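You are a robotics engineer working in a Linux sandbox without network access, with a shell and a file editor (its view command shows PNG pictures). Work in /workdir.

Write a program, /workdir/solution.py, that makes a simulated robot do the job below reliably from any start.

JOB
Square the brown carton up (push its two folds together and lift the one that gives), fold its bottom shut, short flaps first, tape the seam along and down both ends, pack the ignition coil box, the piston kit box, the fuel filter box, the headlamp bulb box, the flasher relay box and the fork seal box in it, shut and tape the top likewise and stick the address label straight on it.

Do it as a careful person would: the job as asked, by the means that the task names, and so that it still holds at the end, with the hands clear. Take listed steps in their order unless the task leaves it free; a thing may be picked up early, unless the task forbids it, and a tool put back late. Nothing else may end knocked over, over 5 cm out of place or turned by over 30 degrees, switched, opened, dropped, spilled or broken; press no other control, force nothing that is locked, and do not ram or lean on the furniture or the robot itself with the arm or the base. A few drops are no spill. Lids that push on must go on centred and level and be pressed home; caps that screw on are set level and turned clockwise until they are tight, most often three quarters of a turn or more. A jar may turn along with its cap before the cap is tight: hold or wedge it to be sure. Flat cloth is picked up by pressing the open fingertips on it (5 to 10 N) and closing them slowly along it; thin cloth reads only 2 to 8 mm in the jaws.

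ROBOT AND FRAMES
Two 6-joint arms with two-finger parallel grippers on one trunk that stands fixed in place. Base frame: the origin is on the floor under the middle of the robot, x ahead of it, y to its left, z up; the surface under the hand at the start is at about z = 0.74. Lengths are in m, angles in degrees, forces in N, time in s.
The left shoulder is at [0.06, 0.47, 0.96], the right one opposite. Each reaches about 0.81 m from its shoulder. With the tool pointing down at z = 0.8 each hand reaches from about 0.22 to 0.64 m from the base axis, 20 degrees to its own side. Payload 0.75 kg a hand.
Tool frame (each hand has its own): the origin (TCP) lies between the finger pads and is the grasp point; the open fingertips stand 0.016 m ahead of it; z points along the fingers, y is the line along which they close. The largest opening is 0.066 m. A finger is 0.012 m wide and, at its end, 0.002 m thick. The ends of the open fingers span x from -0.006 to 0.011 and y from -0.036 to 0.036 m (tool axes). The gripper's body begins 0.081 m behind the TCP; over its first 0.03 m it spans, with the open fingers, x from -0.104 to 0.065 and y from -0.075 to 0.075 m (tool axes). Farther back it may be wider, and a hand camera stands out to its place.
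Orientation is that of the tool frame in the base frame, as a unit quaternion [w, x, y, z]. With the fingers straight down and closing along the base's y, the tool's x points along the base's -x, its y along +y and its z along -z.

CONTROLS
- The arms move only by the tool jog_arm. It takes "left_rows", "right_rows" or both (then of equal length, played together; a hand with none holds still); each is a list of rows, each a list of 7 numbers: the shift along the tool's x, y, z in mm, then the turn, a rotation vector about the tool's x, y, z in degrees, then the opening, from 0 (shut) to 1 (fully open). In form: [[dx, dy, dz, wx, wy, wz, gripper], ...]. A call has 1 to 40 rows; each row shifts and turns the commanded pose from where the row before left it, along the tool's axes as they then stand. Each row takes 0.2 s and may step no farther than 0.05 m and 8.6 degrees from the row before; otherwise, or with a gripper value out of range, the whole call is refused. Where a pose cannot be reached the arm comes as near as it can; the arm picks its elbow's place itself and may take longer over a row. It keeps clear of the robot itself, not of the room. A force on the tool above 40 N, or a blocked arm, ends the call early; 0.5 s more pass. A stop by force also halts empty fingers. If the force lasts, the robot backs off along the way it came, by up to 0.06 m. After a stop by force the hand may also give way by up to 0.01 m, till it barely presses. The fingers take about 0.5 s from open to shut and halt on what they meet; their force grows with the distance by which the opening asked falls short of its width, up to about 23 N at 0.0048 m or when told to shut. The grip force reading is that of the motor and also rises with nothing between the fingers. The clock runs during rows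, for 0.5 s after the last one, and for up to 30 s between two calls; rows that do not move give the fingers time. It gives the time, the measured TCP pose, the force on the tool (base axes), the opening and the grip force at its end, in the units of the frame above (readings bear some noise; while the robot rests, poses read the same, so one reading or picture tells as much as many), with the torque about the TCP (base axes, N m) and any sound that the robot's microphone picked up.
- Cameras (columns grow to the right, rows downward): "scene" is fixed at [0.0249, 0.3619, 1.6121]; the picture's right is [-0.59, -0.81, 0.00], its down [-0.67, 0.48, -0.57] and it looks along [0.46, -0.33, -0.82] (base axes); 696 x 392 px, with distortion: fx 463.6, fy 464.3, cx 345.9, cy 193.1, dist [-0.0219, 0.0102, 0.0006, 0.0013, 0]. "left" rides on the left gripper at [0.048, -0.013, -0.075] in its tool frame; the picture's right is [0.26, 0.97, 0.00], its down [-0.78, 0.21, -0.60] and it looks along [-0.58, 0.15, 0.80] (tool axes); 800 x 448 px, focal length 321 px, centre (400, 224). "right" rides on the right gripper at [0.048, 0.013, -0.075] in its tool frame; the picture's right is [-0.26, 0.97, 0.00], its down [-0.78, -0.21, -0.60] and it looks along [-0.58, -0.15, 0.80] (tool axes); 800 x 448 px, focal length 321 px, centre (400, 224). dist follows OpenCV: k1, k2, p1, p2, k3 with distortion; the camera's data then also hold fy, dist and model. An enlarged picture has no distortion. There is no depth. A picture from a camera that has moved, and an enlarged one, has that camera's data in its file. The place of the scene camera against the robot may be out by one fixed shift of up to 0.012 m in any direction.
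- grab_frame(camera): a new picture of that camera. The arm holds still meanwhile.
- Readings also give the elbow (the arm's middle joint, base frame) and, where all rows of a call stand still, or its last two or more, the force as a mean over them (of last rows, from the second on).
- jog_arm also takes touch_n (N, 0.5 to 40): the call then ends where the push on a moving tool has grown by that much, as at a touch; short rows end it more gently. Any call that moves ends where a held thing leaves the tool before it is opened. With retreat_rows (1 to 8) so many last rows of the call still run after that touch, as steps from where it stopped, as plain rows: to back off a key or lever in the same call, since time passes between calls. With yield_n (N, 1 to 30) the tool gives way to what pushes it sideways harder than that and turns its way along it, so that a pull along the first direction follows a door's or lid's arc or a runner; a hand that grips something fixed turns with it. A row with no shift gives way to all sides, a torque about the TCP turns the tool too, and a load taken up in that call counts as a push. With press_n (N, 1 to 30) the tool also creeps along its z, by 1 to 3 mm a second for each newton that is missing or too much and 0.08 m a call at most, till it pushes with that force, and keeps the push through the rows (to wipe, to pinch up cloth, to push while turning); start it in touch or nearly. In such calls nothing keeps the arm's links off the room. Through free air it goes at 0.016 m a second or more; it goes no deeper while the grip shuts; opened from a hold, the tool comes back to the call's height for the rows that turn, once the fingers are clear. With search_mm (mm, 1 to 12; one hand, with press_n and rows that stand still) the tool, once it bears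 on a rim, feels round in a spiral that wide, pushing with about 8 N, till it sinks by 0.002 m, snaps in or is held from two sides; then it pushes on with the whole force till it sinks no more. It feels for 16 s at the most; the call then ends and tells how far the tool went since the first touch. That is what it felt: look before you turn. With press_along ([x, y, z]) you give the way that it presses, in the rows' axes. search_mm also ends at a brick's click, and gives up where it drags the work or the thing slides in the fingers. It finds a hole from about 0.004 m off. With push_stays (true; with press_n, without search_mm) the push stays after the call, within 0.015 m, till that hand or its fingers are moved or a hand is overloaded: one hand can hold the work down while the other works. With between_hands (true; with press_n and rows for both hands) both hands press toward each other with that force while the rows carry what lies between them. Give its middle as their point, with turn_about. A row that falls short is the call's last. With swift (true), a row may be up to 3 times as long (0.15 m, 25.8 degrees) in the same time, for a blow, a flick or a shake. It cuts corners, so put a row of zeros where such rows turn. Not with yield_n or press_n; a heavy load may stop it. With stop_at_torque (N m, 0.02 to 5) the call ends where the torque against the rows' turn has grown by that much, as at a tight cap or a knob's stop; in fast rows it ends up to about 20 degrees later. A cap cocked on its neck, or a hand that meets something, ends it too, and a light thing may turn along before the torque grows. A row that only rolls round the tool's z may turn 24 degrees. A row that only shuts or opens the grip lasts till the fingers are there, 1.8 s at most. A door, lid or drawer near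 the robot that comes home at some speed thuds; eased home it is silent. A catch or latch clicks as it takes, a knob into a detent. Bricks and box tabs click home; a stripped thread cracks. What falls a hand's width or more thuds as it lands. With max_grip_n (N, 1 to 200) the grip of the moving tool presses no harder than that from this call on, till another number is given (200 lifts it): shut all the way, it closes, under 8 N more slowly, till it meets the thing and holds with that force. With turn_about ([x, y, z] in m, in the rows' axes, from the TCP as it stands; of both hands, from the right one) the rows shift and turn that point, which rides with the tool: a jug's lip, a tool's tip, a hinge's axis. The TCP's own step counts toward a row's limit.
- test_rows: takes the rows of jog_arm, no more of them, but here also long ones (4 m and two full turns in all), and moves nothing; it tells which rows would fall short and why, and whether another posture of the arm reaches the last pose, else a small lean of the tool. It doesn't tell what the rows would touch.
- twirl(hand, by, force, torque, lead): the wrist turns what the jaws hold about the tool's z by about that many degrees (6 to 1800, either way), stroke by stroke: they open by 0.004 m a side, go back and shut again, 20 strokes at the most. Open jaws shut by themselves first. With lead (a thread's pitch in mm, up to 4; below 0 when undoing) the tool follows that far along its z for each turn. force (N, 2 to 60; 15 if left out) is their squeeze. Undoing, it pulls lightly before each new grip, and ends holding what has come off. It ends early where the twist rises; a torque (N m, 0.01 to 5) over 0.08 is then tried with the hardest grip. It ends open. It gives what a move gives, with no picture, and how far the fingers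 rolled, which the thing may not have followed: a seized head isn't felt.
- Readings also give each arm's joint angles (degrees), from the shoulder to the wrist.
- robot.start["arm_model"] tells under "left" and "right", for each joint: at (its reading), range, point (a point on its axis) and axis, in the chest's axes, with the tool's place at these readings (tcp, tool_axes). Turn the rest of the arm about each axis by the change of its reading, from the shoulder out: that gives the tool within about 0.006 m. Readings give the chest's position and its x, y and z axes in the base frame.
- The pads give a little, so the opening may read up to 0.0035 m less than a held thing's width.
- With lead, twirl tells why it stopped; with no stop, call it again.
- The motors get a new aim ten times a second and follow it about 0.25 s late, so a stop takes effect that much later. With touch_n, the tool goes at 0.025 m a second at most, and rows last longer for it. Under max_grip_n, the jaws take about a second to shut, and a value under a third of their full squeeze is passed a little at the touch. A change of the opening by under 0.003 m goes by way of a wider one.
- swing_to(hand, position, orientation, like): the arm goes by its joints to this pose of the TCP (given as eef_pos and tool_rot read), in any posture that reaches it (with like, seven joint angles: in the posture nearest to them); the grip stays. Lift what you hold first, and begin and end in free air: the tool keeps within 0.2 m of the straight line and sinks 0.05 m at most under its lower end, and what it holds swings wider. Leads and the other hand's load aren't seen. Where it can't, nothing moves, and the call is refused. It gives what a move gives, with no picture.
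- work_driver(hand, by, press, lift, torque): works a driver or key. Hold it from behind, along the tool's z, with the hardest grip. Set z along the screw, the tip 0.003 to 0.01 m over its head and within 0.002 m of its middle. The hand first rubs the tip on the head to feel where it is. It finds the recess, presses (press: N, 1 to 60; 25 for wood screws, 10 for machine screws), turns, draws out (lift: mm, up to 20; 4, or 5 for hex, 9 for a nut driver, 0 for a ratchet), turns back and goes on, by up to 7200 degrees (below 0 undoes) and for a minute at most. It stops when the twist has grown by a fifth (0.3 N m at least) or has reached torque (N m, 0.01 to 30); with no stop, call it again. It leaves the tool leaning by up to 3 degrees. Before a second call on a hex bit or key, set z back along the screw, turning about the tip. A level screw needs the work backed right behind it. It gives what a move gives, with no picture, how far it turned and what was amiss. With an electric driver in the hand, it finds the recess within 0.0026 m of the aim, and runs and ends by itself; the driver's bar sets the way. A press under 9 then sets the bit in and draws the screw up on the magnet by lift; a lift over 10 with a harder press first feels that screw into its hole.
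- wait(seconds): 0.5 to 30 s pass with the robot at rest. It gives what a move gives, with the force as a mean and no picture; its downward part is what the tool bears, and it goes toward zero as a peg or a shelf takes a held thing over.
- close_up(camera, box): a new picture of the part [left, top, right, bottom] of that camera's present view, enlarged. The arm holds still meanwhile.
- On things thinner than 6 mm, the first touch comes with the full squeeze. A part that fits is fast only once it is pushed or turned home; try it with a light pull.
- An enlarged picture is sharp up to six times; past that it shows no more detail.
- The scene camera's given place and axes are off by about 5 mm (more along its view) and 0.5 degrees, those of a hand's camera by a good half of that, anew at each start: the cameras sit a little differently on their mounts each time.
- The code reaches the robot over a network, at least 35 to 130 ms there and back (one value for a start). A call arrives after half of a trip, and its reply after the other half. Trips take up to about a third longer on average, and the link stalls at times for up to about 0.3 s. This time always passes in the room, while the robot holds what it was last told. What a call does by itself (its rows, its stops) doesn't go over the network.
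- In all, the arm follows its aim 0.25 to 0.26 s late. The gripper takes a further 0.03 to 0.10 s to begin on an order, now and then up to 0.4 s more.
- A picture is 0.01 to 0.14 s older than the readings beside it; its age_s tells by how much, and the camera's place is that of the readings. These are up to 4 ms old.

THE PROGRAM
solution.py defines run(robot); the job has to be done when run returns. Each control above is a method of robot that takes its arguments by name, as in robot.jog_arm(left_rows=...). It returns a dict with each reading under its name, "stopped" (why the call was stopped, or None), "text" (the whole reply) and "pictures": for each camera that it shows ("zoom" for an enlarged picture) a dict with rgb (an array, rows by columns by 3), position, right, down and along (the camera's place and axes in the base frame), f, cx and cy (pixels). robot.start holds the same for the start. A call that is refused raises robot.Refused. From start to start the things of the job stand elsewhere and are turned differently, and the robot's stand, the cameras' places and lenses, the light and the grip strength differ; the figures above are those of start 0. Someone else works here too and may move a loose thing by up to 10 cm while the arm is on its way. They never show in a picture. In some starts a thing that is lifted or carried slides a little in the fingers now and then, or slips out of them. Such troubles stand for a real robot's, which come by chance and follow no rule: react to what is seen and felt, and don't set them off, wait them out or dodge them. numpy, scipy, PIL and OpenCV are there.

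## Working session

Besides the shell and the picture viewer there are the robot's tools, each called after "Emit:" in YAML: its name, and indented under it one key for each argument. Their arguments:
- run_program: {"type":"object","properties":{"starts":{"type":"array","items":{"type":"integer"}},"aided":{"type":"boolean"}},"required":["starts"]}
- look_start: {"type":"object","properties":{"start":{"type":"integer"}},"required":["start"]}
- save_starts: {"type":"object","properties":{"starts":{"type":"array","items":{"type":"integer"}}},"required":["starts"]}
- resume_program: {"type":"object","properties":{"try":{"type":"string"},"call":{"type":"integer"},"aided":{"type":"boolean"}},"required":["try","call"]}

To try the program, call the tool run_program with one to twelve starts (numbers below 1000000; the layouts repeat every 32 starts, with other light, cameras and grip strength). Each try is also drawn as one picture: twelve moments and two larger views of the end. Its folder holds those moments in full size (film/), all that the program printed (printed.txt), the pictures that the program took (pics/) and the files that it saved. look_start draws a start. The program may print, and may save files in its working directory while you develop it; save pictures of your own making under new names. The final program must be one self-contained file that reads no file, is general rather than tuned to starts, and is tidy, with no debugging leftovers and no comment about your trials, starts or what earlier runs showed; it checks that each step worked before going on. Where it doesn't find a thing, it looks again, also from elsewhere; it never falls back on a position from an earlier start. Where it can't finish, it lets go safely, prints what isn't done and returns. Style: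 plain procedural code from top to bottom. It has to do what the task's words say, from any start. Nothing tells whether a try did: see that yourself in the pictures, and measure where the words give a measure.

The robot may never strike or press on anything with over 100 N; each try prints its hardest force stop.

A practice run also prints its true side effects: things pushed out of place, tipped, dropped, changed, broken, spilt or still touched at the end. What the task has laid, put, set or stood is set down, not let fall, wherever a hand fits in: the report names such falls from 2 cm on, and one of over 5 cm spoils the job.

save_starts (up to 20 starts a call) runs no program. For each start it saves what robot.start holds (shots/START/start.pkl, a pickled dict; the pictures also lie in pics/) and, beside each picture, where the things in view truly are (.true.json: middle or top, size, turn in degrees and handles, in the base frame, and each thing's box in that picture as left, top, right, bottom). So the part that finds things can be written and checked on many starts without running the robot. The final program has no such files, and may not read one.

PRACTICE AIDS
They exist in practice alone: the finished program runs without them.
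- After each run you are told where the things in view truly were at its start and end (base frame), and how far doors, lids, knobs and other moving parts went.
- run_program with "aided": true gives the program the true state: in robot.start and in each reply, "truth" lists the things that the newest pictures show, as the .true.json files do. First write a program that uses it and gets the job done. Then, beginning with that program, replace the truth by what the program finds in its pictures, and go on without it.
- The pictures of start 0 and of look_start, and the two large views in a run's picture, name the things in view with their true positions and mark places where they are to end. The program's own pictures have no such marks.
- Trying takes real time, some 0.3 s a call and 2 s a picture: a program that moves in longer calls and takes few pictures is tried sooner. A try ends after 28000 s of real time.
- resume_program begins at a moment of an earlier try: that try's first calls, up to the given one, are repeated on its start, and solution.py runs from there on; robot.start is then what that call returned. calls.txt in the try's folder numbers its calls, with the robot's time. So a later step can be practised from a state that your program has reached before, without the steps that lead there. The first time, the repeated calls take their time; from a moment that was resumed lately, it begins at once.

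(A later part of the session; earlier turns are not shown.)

```bash
cd /workdir && cat src/calib.py src/see.py src/find.py
```

```text
def take_picture(hand):
    take_reply(S['robot'].wait(seconds=0.5))
    reply = S['robot'].grab_frame(camera=hand)
    return dump(view_from(hand, reply['pictures'][hand], S['q'][hand])) #dev
    return view_from(hand, reply['pictures'][hand], S['q'][hand])

def view_from(hand, picture, q):
    return dict(hand=hand, q=q.copy(), opening=S['reply'][hand + '_grip_width'], other=arm_spheres(HANDS[hand == 'left']),
                rgb=picture['rgb'], f=picture['f'], centre=np.array([picture['cx'], picture['cy']]))

def camera_place(view):
    p, R = fk(view['hand'], view['q'] + S['offset'][view['hand']])
    shift, turn = S['mount'][view['hand']]
    return p + R @ shift, R @ turn

def finger_mask(views):
    """Where a hand camera sees past its own open fingers."""
    dark = (np.percentile([v['rgb'].max(axis=2) for v in views], 80, axis=0) < 110).astype(np.uint8)
    return 1 - cv2.dilate(cv2.morphologyEx(dark, cv2.MORPH_OPEN, np.ones((5, 5))), np.ones((13, 13)))

def find_tracks(views):
    """Spots that three or more pictures show: picture number, spot number and direction for each sighting."""
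    sift, matcher, rays, marks = cv2.SIFT_create(1500, contrastThreshold=0.02), cv2.BFMatcher(), [], []
    for v in views:
        keys, described = sift.detectAndCompute(cv2.cvtColor(v['rgb'], cv2.COLOR_RGB2GRAY), S['clear'][v['hand']])
        rays.append(np.column_stack([(np.array([k.pt for k in keys]) + 0.25 - v['centre']) / v['f'], np.ones(len(keys))]))
        marks.append(np.sqrt(described / described.sum(axis=1, keepdims=True)))
    first, places, links = np.cumsum([0] + [len(r) for r in rays]), [camera_place(v) for v in views], []
    for i in range(len(views)):
        for j in range(i):
            pairs = np.array([(m.queryIdx, m.trainIdx) for m, n in matcher.knnMatch(marks[i], marks[j], k=2) if m.distance < 0.78 * n.distance], int).reshape(-1, 2)
            across = np.cross(rays[i][pairs[:, 0]] @ places[i][1].T, rays[j][pairs[:, 1]] @ places[j][1].T)
            pairs = pairs[np.abs(across @ (places[i][0] - places[j][0])) < 0.06 * np.linalg.norm(across, axis=1)]
            if len(pairs) >= 15:
                agree = cv2.findEssentialMat(rays[i][pairs[:, 0], :2], rays[j][pairs[:, 1], :2], np.eye(3), cv2.RANSAC, 0.999, 1.2 / views[i]['f'])[1]
                if agree is not None and agree.sum() >= 14:
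                    links += list(pairs[agree[:, 0] > 0] + [first[i], first[j]])
    spot = connected_components(coo_matrix((np.ones(len(links)), np.transpose(links)), shape=(first[-1],) * 2), directed=False)[1]
    picture = np.repeat(np.arange(len(views)), np.diff(first))
    sightings, pictures = np.bincount(spot), np.bincount(np.unique([spot, picture], axis=1)[0])
    good = ((sightings >= 3) & (sightings == pictures))[spot]
    return picture[good], np.unique(spot[good], return_inverse=True)[1], np.vstack(rays)[good]

def add_up(index, values):
    total = np.zeros((index.max() + 1, *values.shape[1:]))
    np.add.at(total, index, values)
    return total

def adjust(views, picture, spot, rays):
    """Finds the joints' offsets and the cameras' mounts that bring all sightings of each spot together."""
    count, f = len(views), views[0]['f']
    spread = np.concatenate([np.tile([0.015, 0.012, 0.012, 0.04, 0.025, 0.05] + [0.003] * 3 + [0.005] * 3, 2), np.tile([0.001] * 3 + [0.003] * 3, count)])
    x, nominal, points = np.zeros(len(spread)), dict(S['mount']), None
    for k in range(30):
        for n, h in enumerate(HANDS):
            S['offset'][h], shift, turn = np.split(x[12 * n:12 * n + 12].copy(), [6, 9])
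            S['mount'][h] = (nominal[h][0] + shift, rotvec(turn) @ nominal[h][1])
        centres, axes, rates = np.zeros((count, 3)), np.zeros((count, 3, 3)), np.zeros((count, 6, len(x)))
        for i, v in enumerate(views):
            (c, C), (_, R, joints, joint_axes) = camera_place(v), chain(v['hand'], v['q'] + S['offset'][v['hand']])
            own, arm = 24 + 6 * i, 12 * HANDS.index(v['hand'])
            centres[i], axes[i] = c + x[own:own + 3], rotvec(x[own + 3:own + 6]) @ C
            rates[i, :, arm:arm + 12] = np.hstack([np.vstack([np.cross(joint_axes, c - joints).T, joint_axes.T]), np.kron(np.eye(2), R)])
            rates[i, :, own:own + 6] = np.eye(6)
        if points is None:
            along = np.einsum('nij,nj->ni', axes[picture], rays / np.linalg.norm(rays, axis=1, keepdims=True))
            off_ray = np.eye(3) - along[:, :, None] * along[:, None]
            points = np.linalg.solve(add_up(spot, off_ray) + np.diag([1e-6, 1e-6, 0.05]), add_up(spot, off_ray @ centres[picture, :, None]) + [[0], [0], [0.05 * 0.77]])[..., 0]
        toward = points[spot] - centres[picture]
        seen = np.einsum('nji,nj->ni', axes[picture], toward)
        depth = np.maximum(seen[:, 2:], 0.05)
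        miss = (seen[:, :2] / depth - rays[:, :2]) * f
        error = np.linalg.norm(miss, axis=1)
        weight = 2 * (1 + (error / max(0.8, 20 * 0.75 ** k)) ** 2) ** (-0.5 if k < 12 else -1) * (seen[:, 2] > 0.08)
        by_point = (np.eye(2, 3) - seen[:, :2, None] / depth[:, None] * EZ) @ axes[picture].transpose(0, 2, 1) * (f * weight / depth[:, 0])[:, None, None]
        by_x = np.concatenate([-by_point, np.cross(by_point, toward[:, None])], axis=2) @ rates[picture]
        miss = (miss * weight[:, None])[..., None]
        inverse = np.linalg.inv(add_up(spot, by_point.transpose(0, 2, 1) @ by_point) + np.eye(3) * 100)
        mixed, pull = add_up(spot, by_point.transpose(0, 2, 1) @ by_x), add_up(spot, by_point.transpose(0, 2, 1) @ miss)
        flat = lambda a: a.reshape(-1, a.shape[-1])
        normal = flat(by_x).T @ flat(by_x) - flat(mixed).T @ flat(inverse @ mixed) + np.diag(spread ** -2)
        step = np.linalg.solve(normal, (flat(mixed).T @ flat(inverse @ pull) - flat(by_x).T @ flat(miss))[:, 0] - x / spread ** 2)
        x += step
        points -= (inverse @ (pull + mixed @ step[:, None]))[..., 0]
    S['ba'] = dict(points=points, good=np.bincount(spot, error < 1) >= 3, count=np.bincount(picture, error < 1, count), x=x, cov=np.linalg.inv(normal), error=error) #dev
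    return np.bincount(picture, error < 1, count)

def looking(hand, eye, target, roll):
    """The hand's pose in which its camera, at the eye, has the target a little above the open fingers."""
    shift, turn = S['mount'][hand]
    R = tool(target - eye, -EY) @ turned(EZ, roll) @ turned(EX, -14) @ turn.T
    return eye - R @ shift, R, 1

def look_at(hand, target, eye, rolls=range(0, 360, 20)):
    """A picture of the target from the eye's place, or from as near to it as the arm gets."""
    other, here, dice = arm_spheres(HANDS[hand == 'left']), S['aim'][hand] + S['offset'][hand], np.random.default_rng(0)
    for spread in np.linspace(0, 0.15, 31):
        near = eye + dice.normal(0, spread, 3)
        goals = [looking(hand, near, target, roll) for roll in rolls]
        options = [(np.abs(q - here).max(), goal) for goal in goals for q in postures(hand, goal)
                   if margin(q) > 6 and abs(q[4]) > 0.25 and gaps(hand, q, other, 1).min() > 0.015]
        if options:
            swing(**{hand: min(options, key=lambda option: option[0])[1]})
            return take_picture(hand)
    raise Trouble('the %s camera gets no view' % hand)

SURVEY = [(0.30, 0.30, 1.10, 0.50, 0.33, -30), (0.49, 0.38, 1.00, 0.65, -0.05, -60), (0.21, -0.02, 1.17, 0.50, -0.15, 150), (0.21, -0.03, 1.15, 0.50, 0.00, 150),
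          (0.49, 0.40, 1.10, 0.45, -0.15, -150), (0.44, 0.40, 0.96, 0.60, -0.10, -105), (0.28, 0.02, 1.05, 0.55, 0.10, -60), (0.32, 0.02, 1.00, 0.60, 0.10, -60),
          (0.30, 0.05, 1.13, 0.65, 0.25, -45), (0.30, 0.17, 0.95, 0.50, 0.10, -75), (0.43, 0.39, 0.96, 0.60, 0.00, -75), (0.49, 0.34, 1.00, 0.60, -0.10, 75)]

def park(*hands):
    for hand in hands:
        swing(**{hand: (np.array([0.27, 0.36 * np.sign(SHOULDER[hand][1]), 1.02]), tool(-EZ + EX * 0.2, -EX), 1)})

def calibrate():
    """Pictures from many postures tell how far the arms and their cameras are from where they are read."""
    views = []
    park('right')
    for hand, side in zip(HANDS, (1, -1)):
        for x, y, z, far, across, roll in SURVEY:
            views.append(look_at(hand, np.array([far, across * side, 0.76]), np.array([x, y * side, z]), [roll * side]))
        S['clear'][hand], S['gain'][hand] = finger_mask(views[-len(SURVEY):]), colour_gain(views[-len(SURVEY):])
        park(hand)
    matched = adjust(views, *find_tracks(views))
    note('calibrated', matched.astype(int).tolist(), [np.degrees(S['offset'][h]).round(1).tolist() for h in HANDS], (S['ba']['x'][24:].reshape(-1, 6).std(0) * 1e3).round(1)) #dev
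    if min((matched.reshape(2, -1) >= 15).sum(axis=1)) < len(SURVEY) / 2:
        raise Trouble('the cameras show too little to calibrate the arms')
    return [prepare(v) for v in views]

TABLE_COLOUR = np.array([90, 120, 100])

def colour_gain(views):
    """What takes a camera's brightness and colour cast away, judged by the green of the table."""
    pixels = np.vstack([v['rgb'][::6, ::6] for v in views])
    hue, saturation, value = cv2.split(cv2.cvtColor(pixels.astype(np.float32) / 255, cv2.COLOR_RGB2HSV))
    return TABLE_COLOUR / np.median(pixels[(np.abs(hue - 140) < 45) & (saturation > 0.12) & (value > 0.2)], axis=0)

def project(view, points):
    eye, axes = view['place']
    seen = (points - eye) @ axes
    depth = np.maximum(seen[..., 2:], 0.01)
    return seen[..., :2] / depth * view['f'] + view['centre'] - 0.5, depth[..., 0]

def prepare(view):
    """Adds the camera's place, the colours and what the robot itself leaves free to a view."""
    view['place'] = camera_place(view)
    rgb = cv2.GaussianBlur((view['rgb'] * S['gain'][view['hand']] / 255).astype(np.float32), (0, 0), 0.7)
    view['hsv'] = cv2.split(cv2.cvtColor(rgb, cv2.COLOR_RGB2HSV))
    view['free'] = S['clear'][view['hand']].copy() if view['opening'] > 0.06 else (view['hsv'][2] > 0.3).astype(np.uint8)
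    for pixel, depth, radius in zip(*project(view, view['other'][0]), view['other'][1]):
        if depth > radius * 1.5:
            cv2.circle(view['free'], pixel.astype(int).tolist(), int(view['f'] * radius / depth * 1.2), 0, -1)
    return view

def tinted(view, hue, width, least, most=1.0):
    h, s, v = view['hsv']
    return (np.abs((h - hue + 180) % 360 - 180) < width) & (s > least) & (s <= most) & (v > 0.1)

def evidence(view, kind):
    """Per pixel: 1 where it has the colour of the kind of thing, -1 where it is surely something else, 0 where that cannot be told."""
    _, s, v = view['hsv']
    table, white, dark = tinted(view, 145, 40, 0.12), (s < 0.25) & (v > 0.55), v < 0.2
    if kind == 'card':
        yes, unknown = tinted(view, 33, 22, 0.22), dark
    elif kind == 'tray':
        yes, unknown = ~table & ~tinted(view, 33, 15, 0.25, 0.6) & ~white, tinted(view, 130, 20, 0.36)
    elif kind == 'white':
        yes, unknown = white, False
    elif kind == 'black':
        yes, unknown = (s < 0.3) & ~table & (v < 0.31), white
    elif kind == 'green':
        yes, unknown = tinted(view, 130, 20, 0.33), white | tinted(view, 130, 12, 0.2)
    else:
        yes, unknown = tinted(view, {'red': 2, 'yellow': 44, 'blue': 218, 'purple': 278}[kind], 16, 0.55 if kind == 'yellow' else 0.28), white
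    return np.where(yes, 1, np.where(unknown, 0, -1)).astype(np.float32) * view['free']

def sampled(view, image, points):
    pixels, depth = project(view, points)
    return cv2.remap(image, np.where(depth[..., None] > 0.03, pixels, -9).astype(np.float32), None, cv2.INTER_LINEAR)

def seen_from_above(views, kind, grid):
    """On a level grid: the edges' directions (two layers), the evidence of the colour, and pale print."""
    total, weights = 0, 0.3
    for v in views:
        eye = v['place'][0]
        weight = cv2.erode(sampled(v, v['free'], grid), np.ones((5, 5))) * ((eye[2] - grid[..., 2]) / np.linalg.norm(grid - eye, axis=-1) ** 3) ** 2
        rgb = np.log(sampled(v, v['rgb'], grid) * S['gain'][v['hand']] + 25).astype(np.float32)
        gx, gy = cv2.Sobel(rgb, cv2.CV_32F, 1, 0), cv2.Sobel(rgb, cv2.CV_32F, 0, 1)
        xx, yy, xy = (cv2.GaussianBlur((a * b).sum(axis=2), (0, 0), 0.8) for a, b in ((gx, gx), (gy, gy), (gx, gy)))
        pale = np.clip(cv2.morphologyEx(rgb.min(axis=2), cv2.MORPH_TOPHAT, np.ones((7, 7))) / 0.4, 0, 1)
        layers = np.dstack([(xx - yy) / (xx + yy + 0.5), 2 * xy / (xx + yy + 0.5), sampled(v, evidence(v, kind), grid), pale])
        total, weights = total + weight[..., None] * layers, weights + weight
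    return (total / weights[..., None]).astype(np.float32)

def find_top(views, name, around, within):
    """How well (up to about 2) and where (x, y, turn) the thing's oblong top shows, within a distance round a point."""
    kind, length, width, height = THINGS[name]
    cell = max(0.0012, (within + length) / 180)
    half, a, b = int((within + length / 2) / cell) + 3, round(length / cell / 2), round(width / cell / 2)
    way = np.arange(-half, half + 1) * cell
    layers = seen_from_above(views, kind, np.stack(np.broadcast_arrays(around[0] + way, around[1] + way[:, None], S['table'] + height), axis=-1))
    near, found = (np.hypot(way, way[:, None]) < within).astype(np.uint8), []
    for yaw in range(0, 180, 2):
        turn = cv2.getRotationMatrix2D((half, half), yaw, 1)
        straight, slanted, colour, pale = cv2.split(cv2.warpAffine(layers, turn, near.shape))
        across = straight * float(cosd(2 * yaw)) + slanted * float(sind(2 * yaw))
        ends, sides = cv2.blur(across, (1, 2 * b - 3)), cv2.blur(-across, (2 * a - 3, 1))
        rims = np.stack([np.roll(ends, k, 1) for k in (a, -a)] + [np.roll(sides, k, 0) for k in (b, -b)])
        match = rims.mean(axis=0) + 0.5 * rims.min(axis=0) + 0.7 * cv2.blur(colour, (2 * a - 1, 2 * b - 1))
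        if name in BOXES:
            match += 1.5 * np.minimum(cv2.blur(pale, (17, 5)) - cv2.blur(pale, (2 * a - 7, 2 * b - 7)), 0.35)
        _, value, _, at = cv2.minMaxLoc(match, near)
        found.append((value, *(around[:2] + (cv2.invertAffineTransform(turn) @ [*at, 1] - half) * cell), yaw))
    return max(found)[0], np.array(max(found)[1:])

def drawn(view, faces):
    mask = np.zeros(view['free'].shape, np.uint8)
    for corners in np.round(project(view, faces)[0] * 16).astype(np.int32):
        cv2.fillConvexPoly(mask, corners, 1, shift=4)
    return mask

def fit(views, kind, shape, start, steps, spread=np.inf):
    """Moves the shape's faces till they cover the thing's colour in all views; gives the numbers and how well it agrees (0 to 1)."""
    maps = [(v, evidence(v, kind)) for v in views]

    def score(x):
        faces, total = shape(x), -100 * (((x - start) / spread) ** 2).sum()
        for view, colour in maps:
            mask = drawn(view, faces)
            total += cv2.mean(colour, mask)[0] * cv2.countNonZero(mask)
        return total

    x = np.array(start, float)
    best = score(x)
    for size in (1, 0.5, 0.25, 0.12, 0.06):
        for _ in range(15):
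            before = x
            for step in [*np.diag(steps) * size, None]:
                for trial in (2 * x - before,) if step is None else (x + step, x - step):
                    value = score(trial)
                    if value > best:
                        x, best = trial, value
                        break
            if x is before:
                break
    return x, agreement([(colour, drawn(view, shape(x))) for view, colour in maps])

def agreement(pairs):
    """The lesser of the shares of pixels that are right inside the drawn shapes and right in a band round them."""
    bands = [(colour, mask, cv2.dilate(mask, np.ones((21, 21))) - cv2.dilate(mask, np.ones((5, 5)))) for colour, mask in pairs]
    inside, outside = (np.concatenate([band[0][band[k] > 0] for band in bands] + [np.repeat([-sign], 100)]) * sign for k, sign in ((1, 1), (2, -1)))
    return min((inside > 0).sum() / (inside != 0).sum(), (outside > 0).sum() / (outside != 0).sum())

def block(low, high):
    corners = np.array([[(low, high)[k >> axis & 1][axis] for axis in range(3)] for k in range(8)], float)
    return corners[[[4, 5, 7, 6], [0, 1, 5, 4], [1, 3, 7, 5], [3, 2, 6, 7], [2, 0, 4, 6], [0, 1, 3, 2]]]

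def disc(middle, radius):
    angles = np.arange(8)[:, None] * 22.5 + [0, 22.5, 180, 202.5]
    return middle + np.stack([cosd(angles), sind(angles), 0 * angles], axis=-1) * radius

def tube(shear, flaps, depth):
    """The carton's walls and upper flaps (near, right, far, left) about the middle of its rim."""
    corners = [EX * a * (HL + BOARD) + turned(EZ, -shear) @ EY * b * (HW + BOARD) for a, b in ((1, -1), (1, 1), (-1, 1), (-1, -1))]
    faces = []
    for a, b, angle, length in zip(corners, corners[1:] + corners[:1], flaps, (FLAP - 0.004, FLAP) * 2):
        along = (EZ * cosd(angle) + np.cross(EZ, unit(b - a)) * sind(angle)) * length
        faces += [[a, b, b - EZ * depth, a - EZ * depth], [a, b, b + along, a + along]]
    return np.array(faces)

def placed(faces, x):
    """The faces of a thing on the table at x[0], x[1], turned by x[2]."""
    return faces @ turned(EZ, x[2]).T + [x[0], x[1], S['table']]

FLAT = block([-0.1865, -0.1255, 0], [0.1865, 0.1255, 0.009])
GUN = np.vstack([block([-0.0645, -0.0105, -0.014], [0.0645, 0.0105, 0.014]), disc([0.124, 0.025, 0.0265], 0.037)])
OTHER_VIEWS = np.array([(-0.02, 0, 0), (-0.09, 0.06, 0.02), (0.03, -0.06, 0.05), (-0.1, -0.05, 0.08), (0.04, 0.08, 0.1)])

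def nearest_turn(angle, to, period=180):
    return to + (angle - to + period / 2) % period - period / 2

def slot_shade(views, place):
    """How dark the flat carton's top is along the slots between its flaps, if it lies so."""
    grid = placed(np.stack(np.broadcast_arrays(np.linspace(-0.043, -0.027, 17)[:, None], np.outer([-1, 1], np.linspace(0.06, 0.12, 20)).ravel(), 0.009), axis=-1), place)
    shades = []
    for v in views:
        shown = sampled(v, v['free'], grid).min(axis=0) > 0
        across = sampled(v, v['hsv'][2], grid)[:, shown]
        shades += list(1 - across.min(axis=0) / across.max(axis=0))
    return np.mean(shades)

def take_stock(views):
    """First places of all things, from the pictures that calibrated the arms."""
    where = S['where'] = {}
    for name, side, within in (('flat carton', 0, 0.2), ('tray', 0.3, 0.2), ('tape gun', -0.3, 0.22), ('label', -0.42, 0.22)):
        where[name] = find_top(views, name, np.array([0.43, side]), within)[1]
    for name in BOXES:
        where[name] = find_top(views, name, where['tray'], 0.17)[1]
    for name in ('tape gun', 'label'):
        where[name][2] = nearest_turn(where[name][2], 0)
    where['flat carton'] = max((where['flat carton'] - [0, 0, turn] for turn in (0, 180)), key=lambda place: slot_shade(views, place))
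    note('stock', *['%s %s' % (n[:3], judge(n)) for n in where]) #dev

def locate(name, hand, faces=None, count=1):
    """Finds a thing again from above, looking from elsewhere if it does not show; gives the point under its middle and its axes."""
    views, last, (kind, length, _, height) = [], S['where'][name], THINGS[name]
    target = np.append(last[:2], S['table'] + height)
    S['tag'] = name #dev
    for shift in OTHER_VIEWS:
        views.append(prepare(look_at(hand, target, target + shift + EZ * (0.2 + 0.35 * length))))
        if MOCK(): return np.append(last[:2], S['table']), turned(EZ, last[2]) #dev
        if len(views) < count:
            continue
        match, place = find_top(views[-count:], name, last, 0.13)
        place[2], found = nearest_turn(place[2], last[2]), match > 1.4
        if faces is not None:
            place, agrees = fit(views[-count:], kind, lambda x: placed(faces, x), place, [0.003, 0.003, 1], np.array([0.004, 0.004, 2]))
            found = match > 0.8 and agrees > 0.8
        note('locate', name, round(match, 2), faces is not None and round(agrees, 2), judge(name, place)) #dev
        if found:
            S['where'][name] = place
            return np.append(place[:2], S['table']), turned(EZ, place[2])
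    raise Trouble('the %s is not found' % name)

def see_flat():
    return locate('flat carton', 'left', FLAT, 2)

def see_gun():
    middle, G = locate('tape gun', 'right', GUN + EZ * GUN_MIDDLE)
    return middle + G @ [-0.007, 0, GUN_MIDDLE], G

def see_label():
    _, length, width, height = THINGS['label']
    middle, axes = locate('label', 'right', block([-length / 2, -width / 2, height], [length / 2, width / 2, height])[:1], 2)
    return middle + EZ * height, axes[:, 0]

def carton_views(middle, hands, attempt):
    eyes = [(-0.12, 0.2, 0.32), (-0.12, -0.24, 0.32)] if hands == HANDS else [(-0.16, -0.2, 0.3), (0.1, -0.24, 0.3)]
    S['tag'] = 'carton' #dev
    return [prepare(look_at(hand, middle, middle + eye + OTHER_VIEWS[attempt] * attempt / 2)) for hand, eye in zip(hands, eyes)]

def lying_tube(x):
    faces = tube(x[3], np.zeros(4), 2 * HH + FLAP) + turned(EZ, -x[3]) @ EY * (HW + BOARD) + EZ * HH
    return placed(faces @ turned(EX, 90).T, x)

def see_tube(middle, K):
    """The carton on its front wall: that wall's middle, its axes, and by how much the carton is off square (90 is flat)."""
    yaw = np.degrees(logrot(K)[2])
    for attempt in range(3):
        views = carton_views(middle + EZ * 0.05, HANDS, attempt)
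        if MOCK(): return middle, K, 17 #dev
        x, agrees = max((fit(views, 'card', lying_tube, np.array([*middle[:2], yaw, shear]), [0.008, 0.008, 3, 6]) for shear in (17, 85)), key=lambda found: found[1])
        note('tube', round(agrees, 2), x, judge_tube(x)) #dev
        if agrees > 0.75:
            return np.append(x[:2], S['table']), turned(EZ, x[2]), x[3]
    raise Trouble('the carton is not found')

def see_carton(hands=HANDS):
    """Measures the standing carton anew, beginning with where it should be; gives its flaps' angles."""
    rim, B = S['carton']
    height = rim[2] - S['table']
    shape = lambda x: placed(tube(x[3], x[4:], height) + EZ * height, x)
    x, views = np.array([*rim[:2], np.degrees(logrot(B)[2]), S['shear'], *S['flaps']]), []
    for attempt in range(3):
        views += carton_views(rim - EZ * 0.03, hands, attempt)
        if MOCK(): return S['flaps'] #dev
        x, agrees = fit(views[-2:], 'card', shape, x, [0.008, 0.008, 3, 3, 6, 6, 6, 6], np.array([0.05, 0.05, 20, 8, 15, 15, 15, 15]))
        note('carton', round(agrees, 2), x.round(3), judge_carton(x)) #dev
        if agrees > 0.75:
            S['carton'], S['shear'] = (np.append(x[:2], rim[2]), turned(EZ, x[2])), x[3]
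            keep_clear_of_carton(*S['flaps'])
            return x[4:]
    raise Trouble('the carton is not found')
```

```bash
cd /workdir && cat src/shut.py src/tape.py src/pack.py src/label.py src/see0.py
```

```text
def fold_short_flap(hand):
    """One hand's fingertips fold the flap on its end well past level, while the other hand holds the other end."""
    rim, U, N = carton_frame()
    lever, other, s = 0.045, HANDS[hand == 'left'], 1 if hand == 'left' else -1

    def pad(angle, shift=0.0):
        lean = 20 - 7 * np.clip((angle - 30) / 60, 0, 1)
        R = turned(N, 12 * (s > 0)) @ tool(-EZ * cosd(lean) + N * s * sind(lean), -N * s)
        return tip(rim + U * (shift + s * (HL - 0.0015 - lever * sind(angle) + 0.0055 * cosd(angle))) + N * s * 0.02
                   + EZ * (lever * cosd(angle) + BOARD * sind(angle) - 0.003), R)

    if hand == 'left':
        clamp = rim - U * (HL + BOARD / 2) + turned(EZ, -S['shear']) @ N * 0.028 + EZ * 0.006, tool(-EZ, N)
        away, around, holding = (*shifted(clamp, EZ * 0.095), 0.7), (*clamp, 0.7), (*clamp, 0)
    else:
        away, around, holding = brace(other, 0.025, -0.011), brace(other, 0.002), brace(other)
    swing(**{other: [away, holding]})
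    swing(**{hand: [pad(-20, s * 0.018), pad(125)]})
    mock_free('near', 'far') #dev
    move(**{hand: pad(-20), other: around}, speed=0.08)
    move(**{other: [holding] * 4})
    rep('holding', pic=rim) #dev
    shift = 0.0
    for angle in (0, 25, 50, 75, 100, 125):
        force = (0.15 + 0.0006 * angle) / lever * (0.6 if angle < 10 else 1)
        move(**{hand: [pad(angle - 12, shift), pad(angle, shift)], other: holding}, speed=0.05,
             push={hand: -(U * s * cosd(angle) + EZ * sind(angle)) * force, other: U * s * max(0, cosd(angle)) * force * 0.8})
        shift = (pose(other)[0] - aimed(other)[0]) @ U
        rep('fold %d' % angle) #dev
    take_reply(S['robot'].wait(seconds=3))
    rep('folded', pic=rim) #dev
    move(**{hand: [pad(100, shift), shifted(pad(65, shift), EZ * 0.005), shifted(pad(30, shift + s * 0.02), EZ * 0.01)], other: holding}, speed=0.1)
    move(**{other: [around] * 3 + [away]}, speed=0.1)
    keep_clear_of_carton(near=70, far=70 * (s < 0))
    rep('released') #dev

def fold_short_flaps():
    for hand in HANDS:
        see_carton()
        fold_short_flap(hand)

def on_long_flap(hand, angle, over, pitch, lift=0.0, shift=0.0):
    rim, U, N = carton_frame()
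    inward, along, skew = (N, 0.05, 20) if hand == 'left' else (-N, -0.035, -22)
    R = tool((inward * cosd(skew) - U * sind(skew)) * cosd(pitch) - EZ * sind(pitch), -EZ)
    p = rim + EZ * lift + U * along + inward * (shift - HW) + turned(np.cross(EZ, inward), angle) @ (EZ * (FLAP + min(over, 0)) - inward * BOARD)
    return p - R @ [0.0085 + 0.194 * max(over, 0), 0, 0.016 - max(over, 0)], R, 0

def holding(skew, pitch, opening, across):
    rim, U, N = carton_frame()
    R = tool((N * cosd(skew) - U * sind(skew)) * cosd(pitch) - EZ * sind(pitch), -EZ)
    return rim + EZ * BOARD + U * 0.062 + N * across - R @ [0.0085, opening * MAX_OPENING / 2, 0.016], R, opening

def press_long_flap(hand, steps):
    inward = carton_frame()[2] * (1 if hand == 'left' else -1)
    for angle, over, pitch, force in steps:
        move(**{hand: on_long_flap(hand, angle, over, pitch)}, speed=0.06, push={hand: -EZ * force + inward * 2 * (angle < 70)})
        rep('%s %d' % (hand, angle)) #dev

def fold_long_flaps():
    see_carton()
    rim, U, N = carton_frame()
    flap = on_long_flap
    wedge = tip(rim + N * 0.028, tool(-N * cosd(72) - EZ * sind(72), -EZ), 1)
    across = holding(70, 50, 0.6, -0.02)
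    by_the_edge = [(angle, 0.018, pitch, force) for angle, pitch, force in ((0, 0, 7), (15, 0, 11), (30, 0, 12), (45, 3, 10), (62, 14, 8))]
    swing(right=shifted(wedge, EZ * 0.05), left=[flap('left', 0, 0.03, 0, 0.02), flap('left', 90, -0.012, 30), across])
    mock_free('near', 'far', 'left') #dev
    move(right=shifted(wedge, EZ * 0.03), left=flap('left', 0, 0.02, 0, 0.002), speed=0.1)
    move(right=shifted(wedge, -EZ * 0.008), speed=0.04, push={'right': -EZ * 6})
    rep('shorts down', pic=True) #dev
    press_long_flap('left', by_the_edge)
    move(left=[flap('left', 45, 0.018, 3, 0.002), flap('left', 25, 0.018, 0, 0.012), flap('left', 10, 0.0, 20, 0.012, -0.012), flap('left', 15, -0.017, 35)], speed=0.1)
    press_long_flap('left', [(angle, -0.017, 35, force) for angle, force in ((35, 3), (55, 5), (75, 7), (90, 13))])
    grip(right=0.4)
    move(right=shifted(wedge[:2], EZ * 0.06 + N * 0.01 - U * 0.01), speed=0.1)
    rep('out', pic=True) #dev
    keep_clear_of_carton(90, 0, 90, 90)
    mock_free('near', 'far', 'left', 'body') #dev
    swing(right=[flap('right', 0, 0.03, 0, 0.02), flap('right', 84, 0.018, 35)])
    mock_free('near', 'far', 'left', 'body', 'right') #dev
    move(right=flap('right', 0, 0.02, 0, 0.002), speed=0.06)
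    press_long_flap('right', by_the_edge + [(74, 0.018, 26, 9), (84, 0.018, 36, 14)])
    move(left=[flap('left', 90, -0.017, 35, 0.02), shifted(across, EZ * 0.02), shifted(across, EZ * 0.006)], speed=0.1)
    move(left=across, speed=0.04, push={'left': -EZ * 20})
    move(right=[shifted(flap('right', 84, 0.018, 36), EZ * 0.02), flap('right', 90, -0.02, 36, 0.08)], speed=0.1)
    keep_clear_of_carton(90, 90, 90, 90)
    mock_free('near', 'far', 'left', 'body', 'right') #dev
    rep('held', pic=rim) #dev

WALL_PRESS, TAPE_LEG = 5.7, 0.038
IN_JAWS, DROOP = (0.044, 0, 0.009), 46

def carry_gun(held):
    roller, G = S['gun'] = held
    S['contact']['right'] = roller
    S['weight']['right'] = (4.5, roller + G @ [-0.11, 0.045, 0])
    S['load']['right'] = np.array([(*(roller + G @ [a, b, 0]), r) for a, b, r in
                                   ((0, 0.005, 0.03), (-0.105, 0.062, 0.06), (-0.05, 0.02, 0.03), (-0.24, 0.04, 0.02), (-0.28, 0.04, 0.02))])

def carry_nothing(hand):
    S['contact'][hand], S['weight'][hand], S['load'][hand] = np.array([0.0025, 0, 0.016]), (0.0, np.zeros(3)), np.zeros((0, 4))

def about_the_nose(droop, in_jaws, lift=0.0):
    handle, G = S['gun place']
    return handle + G @ NOSE + G @ turned(EY, droop) @ (in_jaws - NOSE) + EZ * lift, tool(-EZ, G[:, 0])

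def take_gun():
    S['gun place'] = see_gun()
    in_jaws = np.array(IN_JAWS)
    swing(right=(*about_the_nose(0, in_jaws, 0.1), 1))
    move(right=(*about_the_nose(0, in_jaws), 0.65), speed=0.1)
    rep('at handle') #dev
    grip(right=0, rows=7, max_grip_n=9)
    rep('light grip') #dev
    move(right=[about_the_nose(a, in_jaws) for a in np.linspace(0, DROOP, 7)], speed=0.08)
    gun_in_hand(); rep('drooped ' + S['inhand']) #dev
    grip(right=0, rows=4, max_grip_n=200)
    move(right=about_the_nose(DROOP, in_jaws, 0.06), speed=0.08)
    carry_gun(gun_in_hand())
    note(S['inhand']) #dev

def put_gun_back():
    roller, held = S['gun']
    droop = np.degrees(np.arctan2(held[2, 0], held[0, 0]))
    in_jaws = ROLLER - held.T @ roller
    swing(right=about_the_nose(droop, in_jaws, 0.06), speed=0.7)
    move(right=about_the_nose(droop, in_jaws, 0.004), speed=0.08)
    carry_nothing('right')
    move(right=[about_the_nose(a, in_jaws) for a in np.linspace(droop, 8, 6)], speed=0.06)
    move(right=about_the_nose(0, in_jaws, -0.004), speed=0.02, touch_n=6)
    grip(right=0.65, rows=4)
    move(right=about_the_nose(0, in_jaws, 0.1), speed=0.1)
    rep('gun back', pic=True); show('gun') #dev

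def gun_at(u, z, tilt, n=0.0):
    rim, U, N = carton_frame()
    f, w = -EZ * cosd(tilt) - U * sind(tilt), -U * cosd(tilt) + EZ * sind(tilt)
    R = np.column_stack([f, w, np.cross(f, w)]) @ S['gun'][1].T
    return rim + U * u + N * n + EZ * (z + BOARD) - R @ S['gun'][0], R

def roller_place():
    (rim, B), (p, R) = S['carton'], pose('right')
    return (p + R @ S['gun'][0] - rim - EZ * BOARD) @ B

def roll(*stages, along=0.0, down=0.0, speed=0.03):
    move(right=[gun_at(*stage) for stage in stages], speed=speed, push={'right': carton_frame()[1] * along - EZ * down})
    rim, B = S['carton']; snap(at=rim + B @ [stages[-1][0] * 0.5, 0, 0.06], half=0.17); r, G = gun_in_hand(False); q, R = pose('right'); c = truth().get('brown carton'); I = lambda v: (np.array(v) * 1e3).round().astype(int) #dev
    note(' ', I(stages[-1][:2]), stages[-1][2], I(stages[-1][3:]), 'true', I((q + R @ r - rim - EZ * BOARD) @ B), 'rigid', I(roller_place()), 'felt', (felt('right') @ B).round(1), S['inhand'], c and (c['centre'][:2], c['yaw'])) #dev

def press_on_wall(u, z, tilt, n):
    """The gun tips between the jaws as the wall pushes back: it has tipped so far that the roller lies at u."""
    roll((u, z, tilt, n), along=-np.sign(u) * WALL_PRESS, speed=0.007)
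    roller, G = S['gun']
    arm = G @ [0.2, -0.033, 0]
    rate = pose('right')[1] @ np.cross(G[:, 2], arm) @ carton_frame()[1]
    turn = rotvec(G[:, 2] * np.clip((u - roller_place()[0]) / rate, -0.18, 0.18))
    carry_gun((roller - arm + turn @ arm, turn @ G))

def tape_far_end():
    end, r = HL + BOARD, ROLLER_RADIUS
    x = end + r
    for n in (0, -0.012, 0.012, 0):
        roll((-x - 0.02, 0.01, -20, n), (-x - 0.02, -0.03, -25, n), speed=0.08)
        roll((-x - 0.004, -0.029, -25, n))
        heard('rip')
        press_on_wall(-x, -0.028, -25, n)
        roll((-x, -TAPE_LEG, -22, n), along=WALL_PRESS, speed=0.015)
        roll((-x, 0.0, -22, n), along=WALL_PRESS)
        roll((-x, 0.0, -22, n), speed=0.003)
        if heard('rip') or MOCK():
            roll((-x - 0.003, r + 0.008, -18, n), (-end + 0.012, r + 0.008, 0, 0))
            return
    raise Trouble('the tape does not take on the end wall')

def tape_along(start, stop, tilts, look):
    r, found = ROLLER_RADIUS, 0.0
    for n in (0, -0.012, 0.012, -0.022, 0.022):
        if n:
            roll((stop, r + 0.007, tilts[1], found), (start - 0.005, r + 0.007, tilts[0], n))
            roll((start - 0.005, r, tilts[0], n), down=8, speed=0.006)
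        heard('rip')
        roll((stop, r, tilts[1], n), along=1, down=7)
        if heard('rip') or MOCK():
            return
    raise Trouble('the tape does not take on the seam')

def tape_seam(up):
    see_carton(up)
    end, r = HL + BOARD, ROLLER_RADIUS
    swing(right=[gun_at(-0.1, 0.04, 0), gun_at(-end - 0.035, -0.04, -25), gun_at(0, 0, 0), gun_at(end, 0, 55)], speed=0.7)
    look_at_gun()
    roll((-end - 0.03, 0.04, -10))
    tape_far_end()
    look_at_gun()
    roll((-end + 0.012, r + 0.004, 0))
    roll((-end + 0.012, r, 0), down=7, speed=0.004)
    look_at_gun()
    tape_along(-end + 0.012, -0.055, (0, 0), True)
    look_at_gun()
    tape_along(-0.055, -0.005, (0, 3), True)
    look_at_gun()
    across, aside = holding(70, 50, 0.6, -0.02), holding(10, 32, 0, -0.05)
    move(left=[shifted(across, EZ * 0.02), shifted(aside, EZ * 0.02), shifted(aside, EZ * 0.004)], speed=0.1)
    move(left=aside, speed=0.04, push={'left': -EZ * 15})
    record('left', 'aside') #dev
    checkpoint('aside%d' % up) #dev
    tape_along(-0.005, 0.05, (3, 12), False)
    tape_along(0.05, end - 0.01, (12, 25), False)
    tape_near_end()

def tape_near_end():
    end, r = HL + BOARD, ROLLER_RADIUS
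    x = end + r
    roll((end - 0.01, r + 0.007, 25), speed=0.008)
    roll((x + 0.004, r + 0.005, 50), speed=0.06)
    for n in (0, -0.012, 0.012, 0):
        roll((x + 0.005, -0.006, 60 if n == 0 else 53, n))
        heard('rip')
        press_on_wall(x, -0.007, 60 if n == 0 else 53, n)
        roll((x, -0.014, 53, n), along=-WALL_PRESS, speed=0.015)
        record('left', 'wall') #dev
        roll((x, -TAPE_LEG, 53, n), along=-WALL_PRESS)
        if heard('rip') or MOCK():
            break
        roll((x + 0.01, -TAPE_LEG, 53, n), speed=0.008)
    else:
        raise Trouble('the tape does not take on the end wall')
    for tilt in (46, 40, 34, 28):
        roll((x, -TAPE_LEG, tilt, n), along=-WALL_PRESS * 0.8)
        if heard('snap'):
            break
    roll((x + 0.015, -TAPE_LEG, tilt, n))
    move(right=[gun_at(x + 0.02, -0.02, min(tilt, 35)), gun_at(x + 0.015, 0.04, 25, 0.06), gun_at(0.08, 0.05, 15, 0.14)], speed=0.08)

BOXES = {'piston kit box': ((0.058, 0.055, 0.042), (-0.068, -0.038, 0.007)),
         'fuel filter box': ((0.070, 0.036, 0.036), (-0.068, 0.033, 0.007)),
         'flasher relay box': ((0.050, 0.040, 0.038), (0.068, -0.038, 0.007)),
         'headlamp bulb box': ((0.068, 0.038, 0.038), (0.068, 0.031, 0.007)),
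         'ignition coil box': ((0.095, 0.050, 0.040), (0.0, 0.019, 0.0035)),
         'fork seal box': ((0.080, 0.044, 0.024), (0.0, 0.021, 0.0435))}

def turn_over(place, yaw):
    see_carton(-1)
    rim, B = S['carton']
    start, end = (rim - EZ * 0.07, B), (np.append(place, TABLE + BOARD + 0.069), rz(np.radians(yaw)))
    aloft = (np.array([0.385, -0.02, 0.93]), rz(np.radians(160)))
    keep_clear_of_carton(90, 90, 90, 90)
    carry_between_hands([([(start, 0, 32)], 0.02), ([(shifted(start, EZ * 0.04), 0, 25), (aloft, 0, 0)], 0.08), ([(aloft, roll, 0) for roll in range(30, 181, 30)], 0.1),
                         ([(shifted(end, EZ * 0.06), 180, -25), (shifted(end, EZ * 0.015), 180, -32)], 0.08), ([(end, 180, -32)], 0.03)], 7)
    S['carton'] = (np.append(place, TABLE + BOARD + 2 * HH), end[1])
    keep_clear_of_carton()
    swing(right=(np.array([0.28, -0.3, 1.0]), tool(-EZ, -EX), 1))

def pack(name):
    (length, width, height), (u, n, floor) = BOXES[name]
    side, tilt, lean = np.sign(n), 20 * np.sign(u), 25
    in_hand = np.array([abs(n) - 0.025, 0, height / 2 + 0.002])
    jaws = tool([-sind(lean), 0, -cosd(lean)], EX)
    holding_box = lambda middle, axes, opening=0: (middle + axes @ in_hand, axes @ jaws, opening)
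    see_carton(1)
    rim, B = S['carton']
    keep_clear_of_carton()
    middle, yaw = see_box(name)
    axes = max((rz(yaw), rz(yaw + np.pi)), key=lambda a: a[:, 0] @ (-B[:, 1] * side - EX * 0.9))
    wide, loose = min(1, (width + 0.02) / MAX_OPENING), min(1, (width + 0.007) / MAX_OPENING)
    swing(left=[holding_box(middle + EZ * 0.07, axes, wide), holding_box(middle, axes)])
    move(left=holding_box(middle, axes, wide), speed=0.08)
    grip(left=0, rows=4)
    move(left=holding_box(middle + EZ * 0.07, axes), speed=0.12)
    rep('lifted', ['left']) #dev
    S['load']['left'] = np.array([(*(jaws.T @ (np.array([a, 0, 0]) - in_hand)), 0.03) for a in (-length / 2 + 0.02, length / 2 - 0.02)])

    def inside(u, n, z, tilt):
        return holding_box(np.append(rim[:2], TABLE + z) + B @ [u, n, 0], B @ turned(EY, -tilt) @ rz(-side * np.pi / 2))

    low = floor + height / 2 * cosd(tilt) + width / 2 * abs(sind(tilt))
    u -= np.sign(u) * (height / 2 * abs(sind(tilt)) + width / 2 * (1 - cosd(tilt)))
    way_in = [inside(0.04, 0, 0.225, -20), inside(0.02, n * 0.5, 0.165, -10), inside(u * 0.4, n, 0.12, tilt * 0.5), inside(u, n, max(low + 0.015, 0.075), tilt), inside(u, n, low + 0.002, tilt)]
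    swing(left=way_in, speed=0.8)
    move(left=way_in[1:-1], speed=0.1)
    rep('in', ['left']) #dev
    move(left=way_in[-1], speed=0.04)
    rep('down', ['left'], pic=rim); show(name) #dev
    grip(left=loose, rows=4)
    S['load']['left'] = np.zeros((0, 4))
    move(left=[(*w[:2], loose) for w in way_in[-2::-1]], speed=0.12)
    rep('out', ['left'], pic=rim) #dev
    t = truth().get(name); t and note('   ', name, ((A(*t['centre']) - rim) @ B * 1e3).round(), t['yaw'], t['tilt']) #dev

LABEL_LENGTH, LABEL_WIDTH, LABEL_HEIGHT = 0.114, 0.076, 0.815

def pinching(middle, along, pitch, ahead=0.0, lift=0.0, opening=0):
    """The fingertips over and under the near end of a label."""
    R = tool(along * cosd(pitch) - EZ * sind(pitch), np.cross(EZ, along))
    return tip(middle + along * (ahead + 0.014 - LABEL_LENGTH / 2) + EZ * lift, R, opening)

def take_label():
    middle, along = see_label()
    way = [pinching(middle, along, 35, *w) for w in ((-0.026, 0.06, 0.3), (-0.024, 0, 0.3), (0, -0.002, 0.3))]
    swing(right=way)
    move(right=way[1], speed=0.08)
    settle('right')
    record('right', 'before') #dev
    move(right=way[2], speed=0.04)
    grip(right=0, rows=5)
    record('right', 'pinched'); rep('pinched', ['right']); show('address') #dev
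    move(right=[pinching(middle, along, 35, *w) for w in ((-0.01, 0.005), (-0.022, 0.02), (-0.032, 0.05))], speed=0.04)
    move(right=pinching(middle, along, 35, -0.02, 0.12), speed=0.1)
    R = aimed('right')[1]
    S['load']['right'] = np.array([(*(R.T @ (along * cosd(a) - EZ * sind(a)) * d + [x, 0, 0.016]), 0.022) for d in (0.03, 0.085) for x in (-0.018, 0.018) for a in (10, 45)])
    record('right', 'lifted'); rep('lifted', ['right']); show('address') #dev

def lay_label():
    rim, U, N = carton_frame()
    at = lambda *w: pinching(rim + N * 0.03 + EZ * BOARD, -U, *w)
    swing(right=[at(38, 0.01, 0.105), at(40, 0, 0.01), at(40, -0.04, 0.01)], speed=0.7)
    record('right', 'over'); rep('over', ['right'], pic=rim); show('address') #dev
    move(right=[at(39, 0.008, 0.06), at(40, 0, 0.025)], speed=0.05)
    move(right=at(40, -0.002, 0.014), speed=0.02)
    record('right', 'down'); rep('down', ['right'], pic=rim); show('address') #dev
    grip(right=0.1)
    move(right=at(40, -0.03, 0.012, 0.1), speed=0.02)
    move(right=at(40, -0.045, 0.05, 0.1), speed=0.06)
    S['load']['right'] = np.zeros((0, 4))
    record('right', 'left'); rep('left', ['right'], pic=rim); show('address') #dev

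def press_label():
    rim, U, N = carton_frame()
    R = tool(-EZ - U * 0.15, U)
    dab = lambda u, z: tip(rim + N * 0.03 + U * u + EZ * (BOARD + z), R, 0.7)
    move(left=shifted(aimed('left'), EZ * 0.04), speed=0.1)
    swing(left=(np.array([0.3, 0.25, 1.03]), tool(-EZ, -EX)), right=[dab(-0.045, 0.04), dab(0.05, 0)])
    for u in (-0.045, -0.021, 0.003, 0.027, 0.05):
        move(right=[dab(u, 0.018), dab(u, 0.004)], speed=0.08)
        move(right=[dab(u, 0)] * 4, speed=0.02, push={'right': -EZ * 7})
        rep('dabbed', ['right'], pic=rim); show('address') #dev
        move(right=dab(u, 0.018), speed=0.04)
    move(right=dab(u, 0.07))

def see_carton(up):
    """truth stand-in: rim centre and axes of the standing carton"""
    if MOCK(): return
    snap(); T = truth(); c = T.get('brown carton')
    if c is None:
        note('carton not in truth', list(T)); return
    th = [180 - t['now'] if 'back' in n else t['now'] for n, t in T.items() if 'wall' in n and 'now' in t]; th = th[0] if th else S.get('th', 90); S['th'] = th
    u = A(cosd(c['yaw']), sind(c['yaw']), 0); n = np.cross(u, EZ * up)
    o = A(*c['centre']) + n * (HW + BOARD / 2) + u * HW * cosd(th)
    yaw = (c['yaw'] - 145 + 90) % 180 - 90 + 145
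    S['carton'] = (o + EZ * HH, rz(np.radians(yaw)))
def see_gun():
    x, y, a = {0: (0.333, -0.301, 3), 1: (0.364, -0.336, 7), 3: (0.33, -0.345, 0), 5: (0.319, -0.292, -6)}[S['k']]
    if not MOCK():
        snap(); 'red tape gun' in truth() or snap('right')
    g = truth().get('red tape gun')
    if g and not MOCK(): (x, y, _), a = g['handles'][0], g['yaw']
    return A(x, y, 0.769), rz(np.radians(a))
def gun_in_hand(look=True):
    if look and not MOCK():
        snap(); 'red tape gun' in truth() or snap('right')
    g = truth().get('red tape gun')
    if MOCK() or g is None and 'gun' not in S: hh, d = A(-0.012, 0, -0.033), A(0.064, -0.018, 0.069)
    elif g is None: return S['gun']
    else:
        h = A(*g['handles'][0]); p, R = pose('right'); d = R.T @ (A(*g['centre']) - h); hh = R.T @ (h - p)
    f0 = ry(np.radians(3.3)) @ unit(d * [1, 0, 1]); w0 = -EY; a = np.arcsin((d @ w0) / np.linalg.norm(d)) - np.arctan2(0.018, 0.0935)
    f = f0 * np.cos(a) + w0 * np.sin(a); w = w0 * np.cos(a) - f0 * np.sin(a)
    S['inhand'] = 'hh%s incl %.0f pry %.0f' % ((hh * 1e3).round().astype(int), np.degrees(np.arctan2(f0[0], f0[2])), np.degrees(a))
    return hh + f * 0.235 - w * 0.033, np.column_stack([f, w, np.cross(f, w)])
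def see_box(name):
    if not MOCK(): snap(); name in truth() or snap('left')
    t = truth().get(name) or S['seen'][name]
    return A(*t['centre']), np.radians(t['yaw'])
def see_label():
    if not MOCK(): snap()
    t = truth().get('address label') or S['seen']['address label']
    return A(*t['centre']), A(-sind(t['yaw']), cosd(t['yaw']), 0)
def look_at_gun():
    record('left', 'gun'); carry_gun(gun_in_hand())
```

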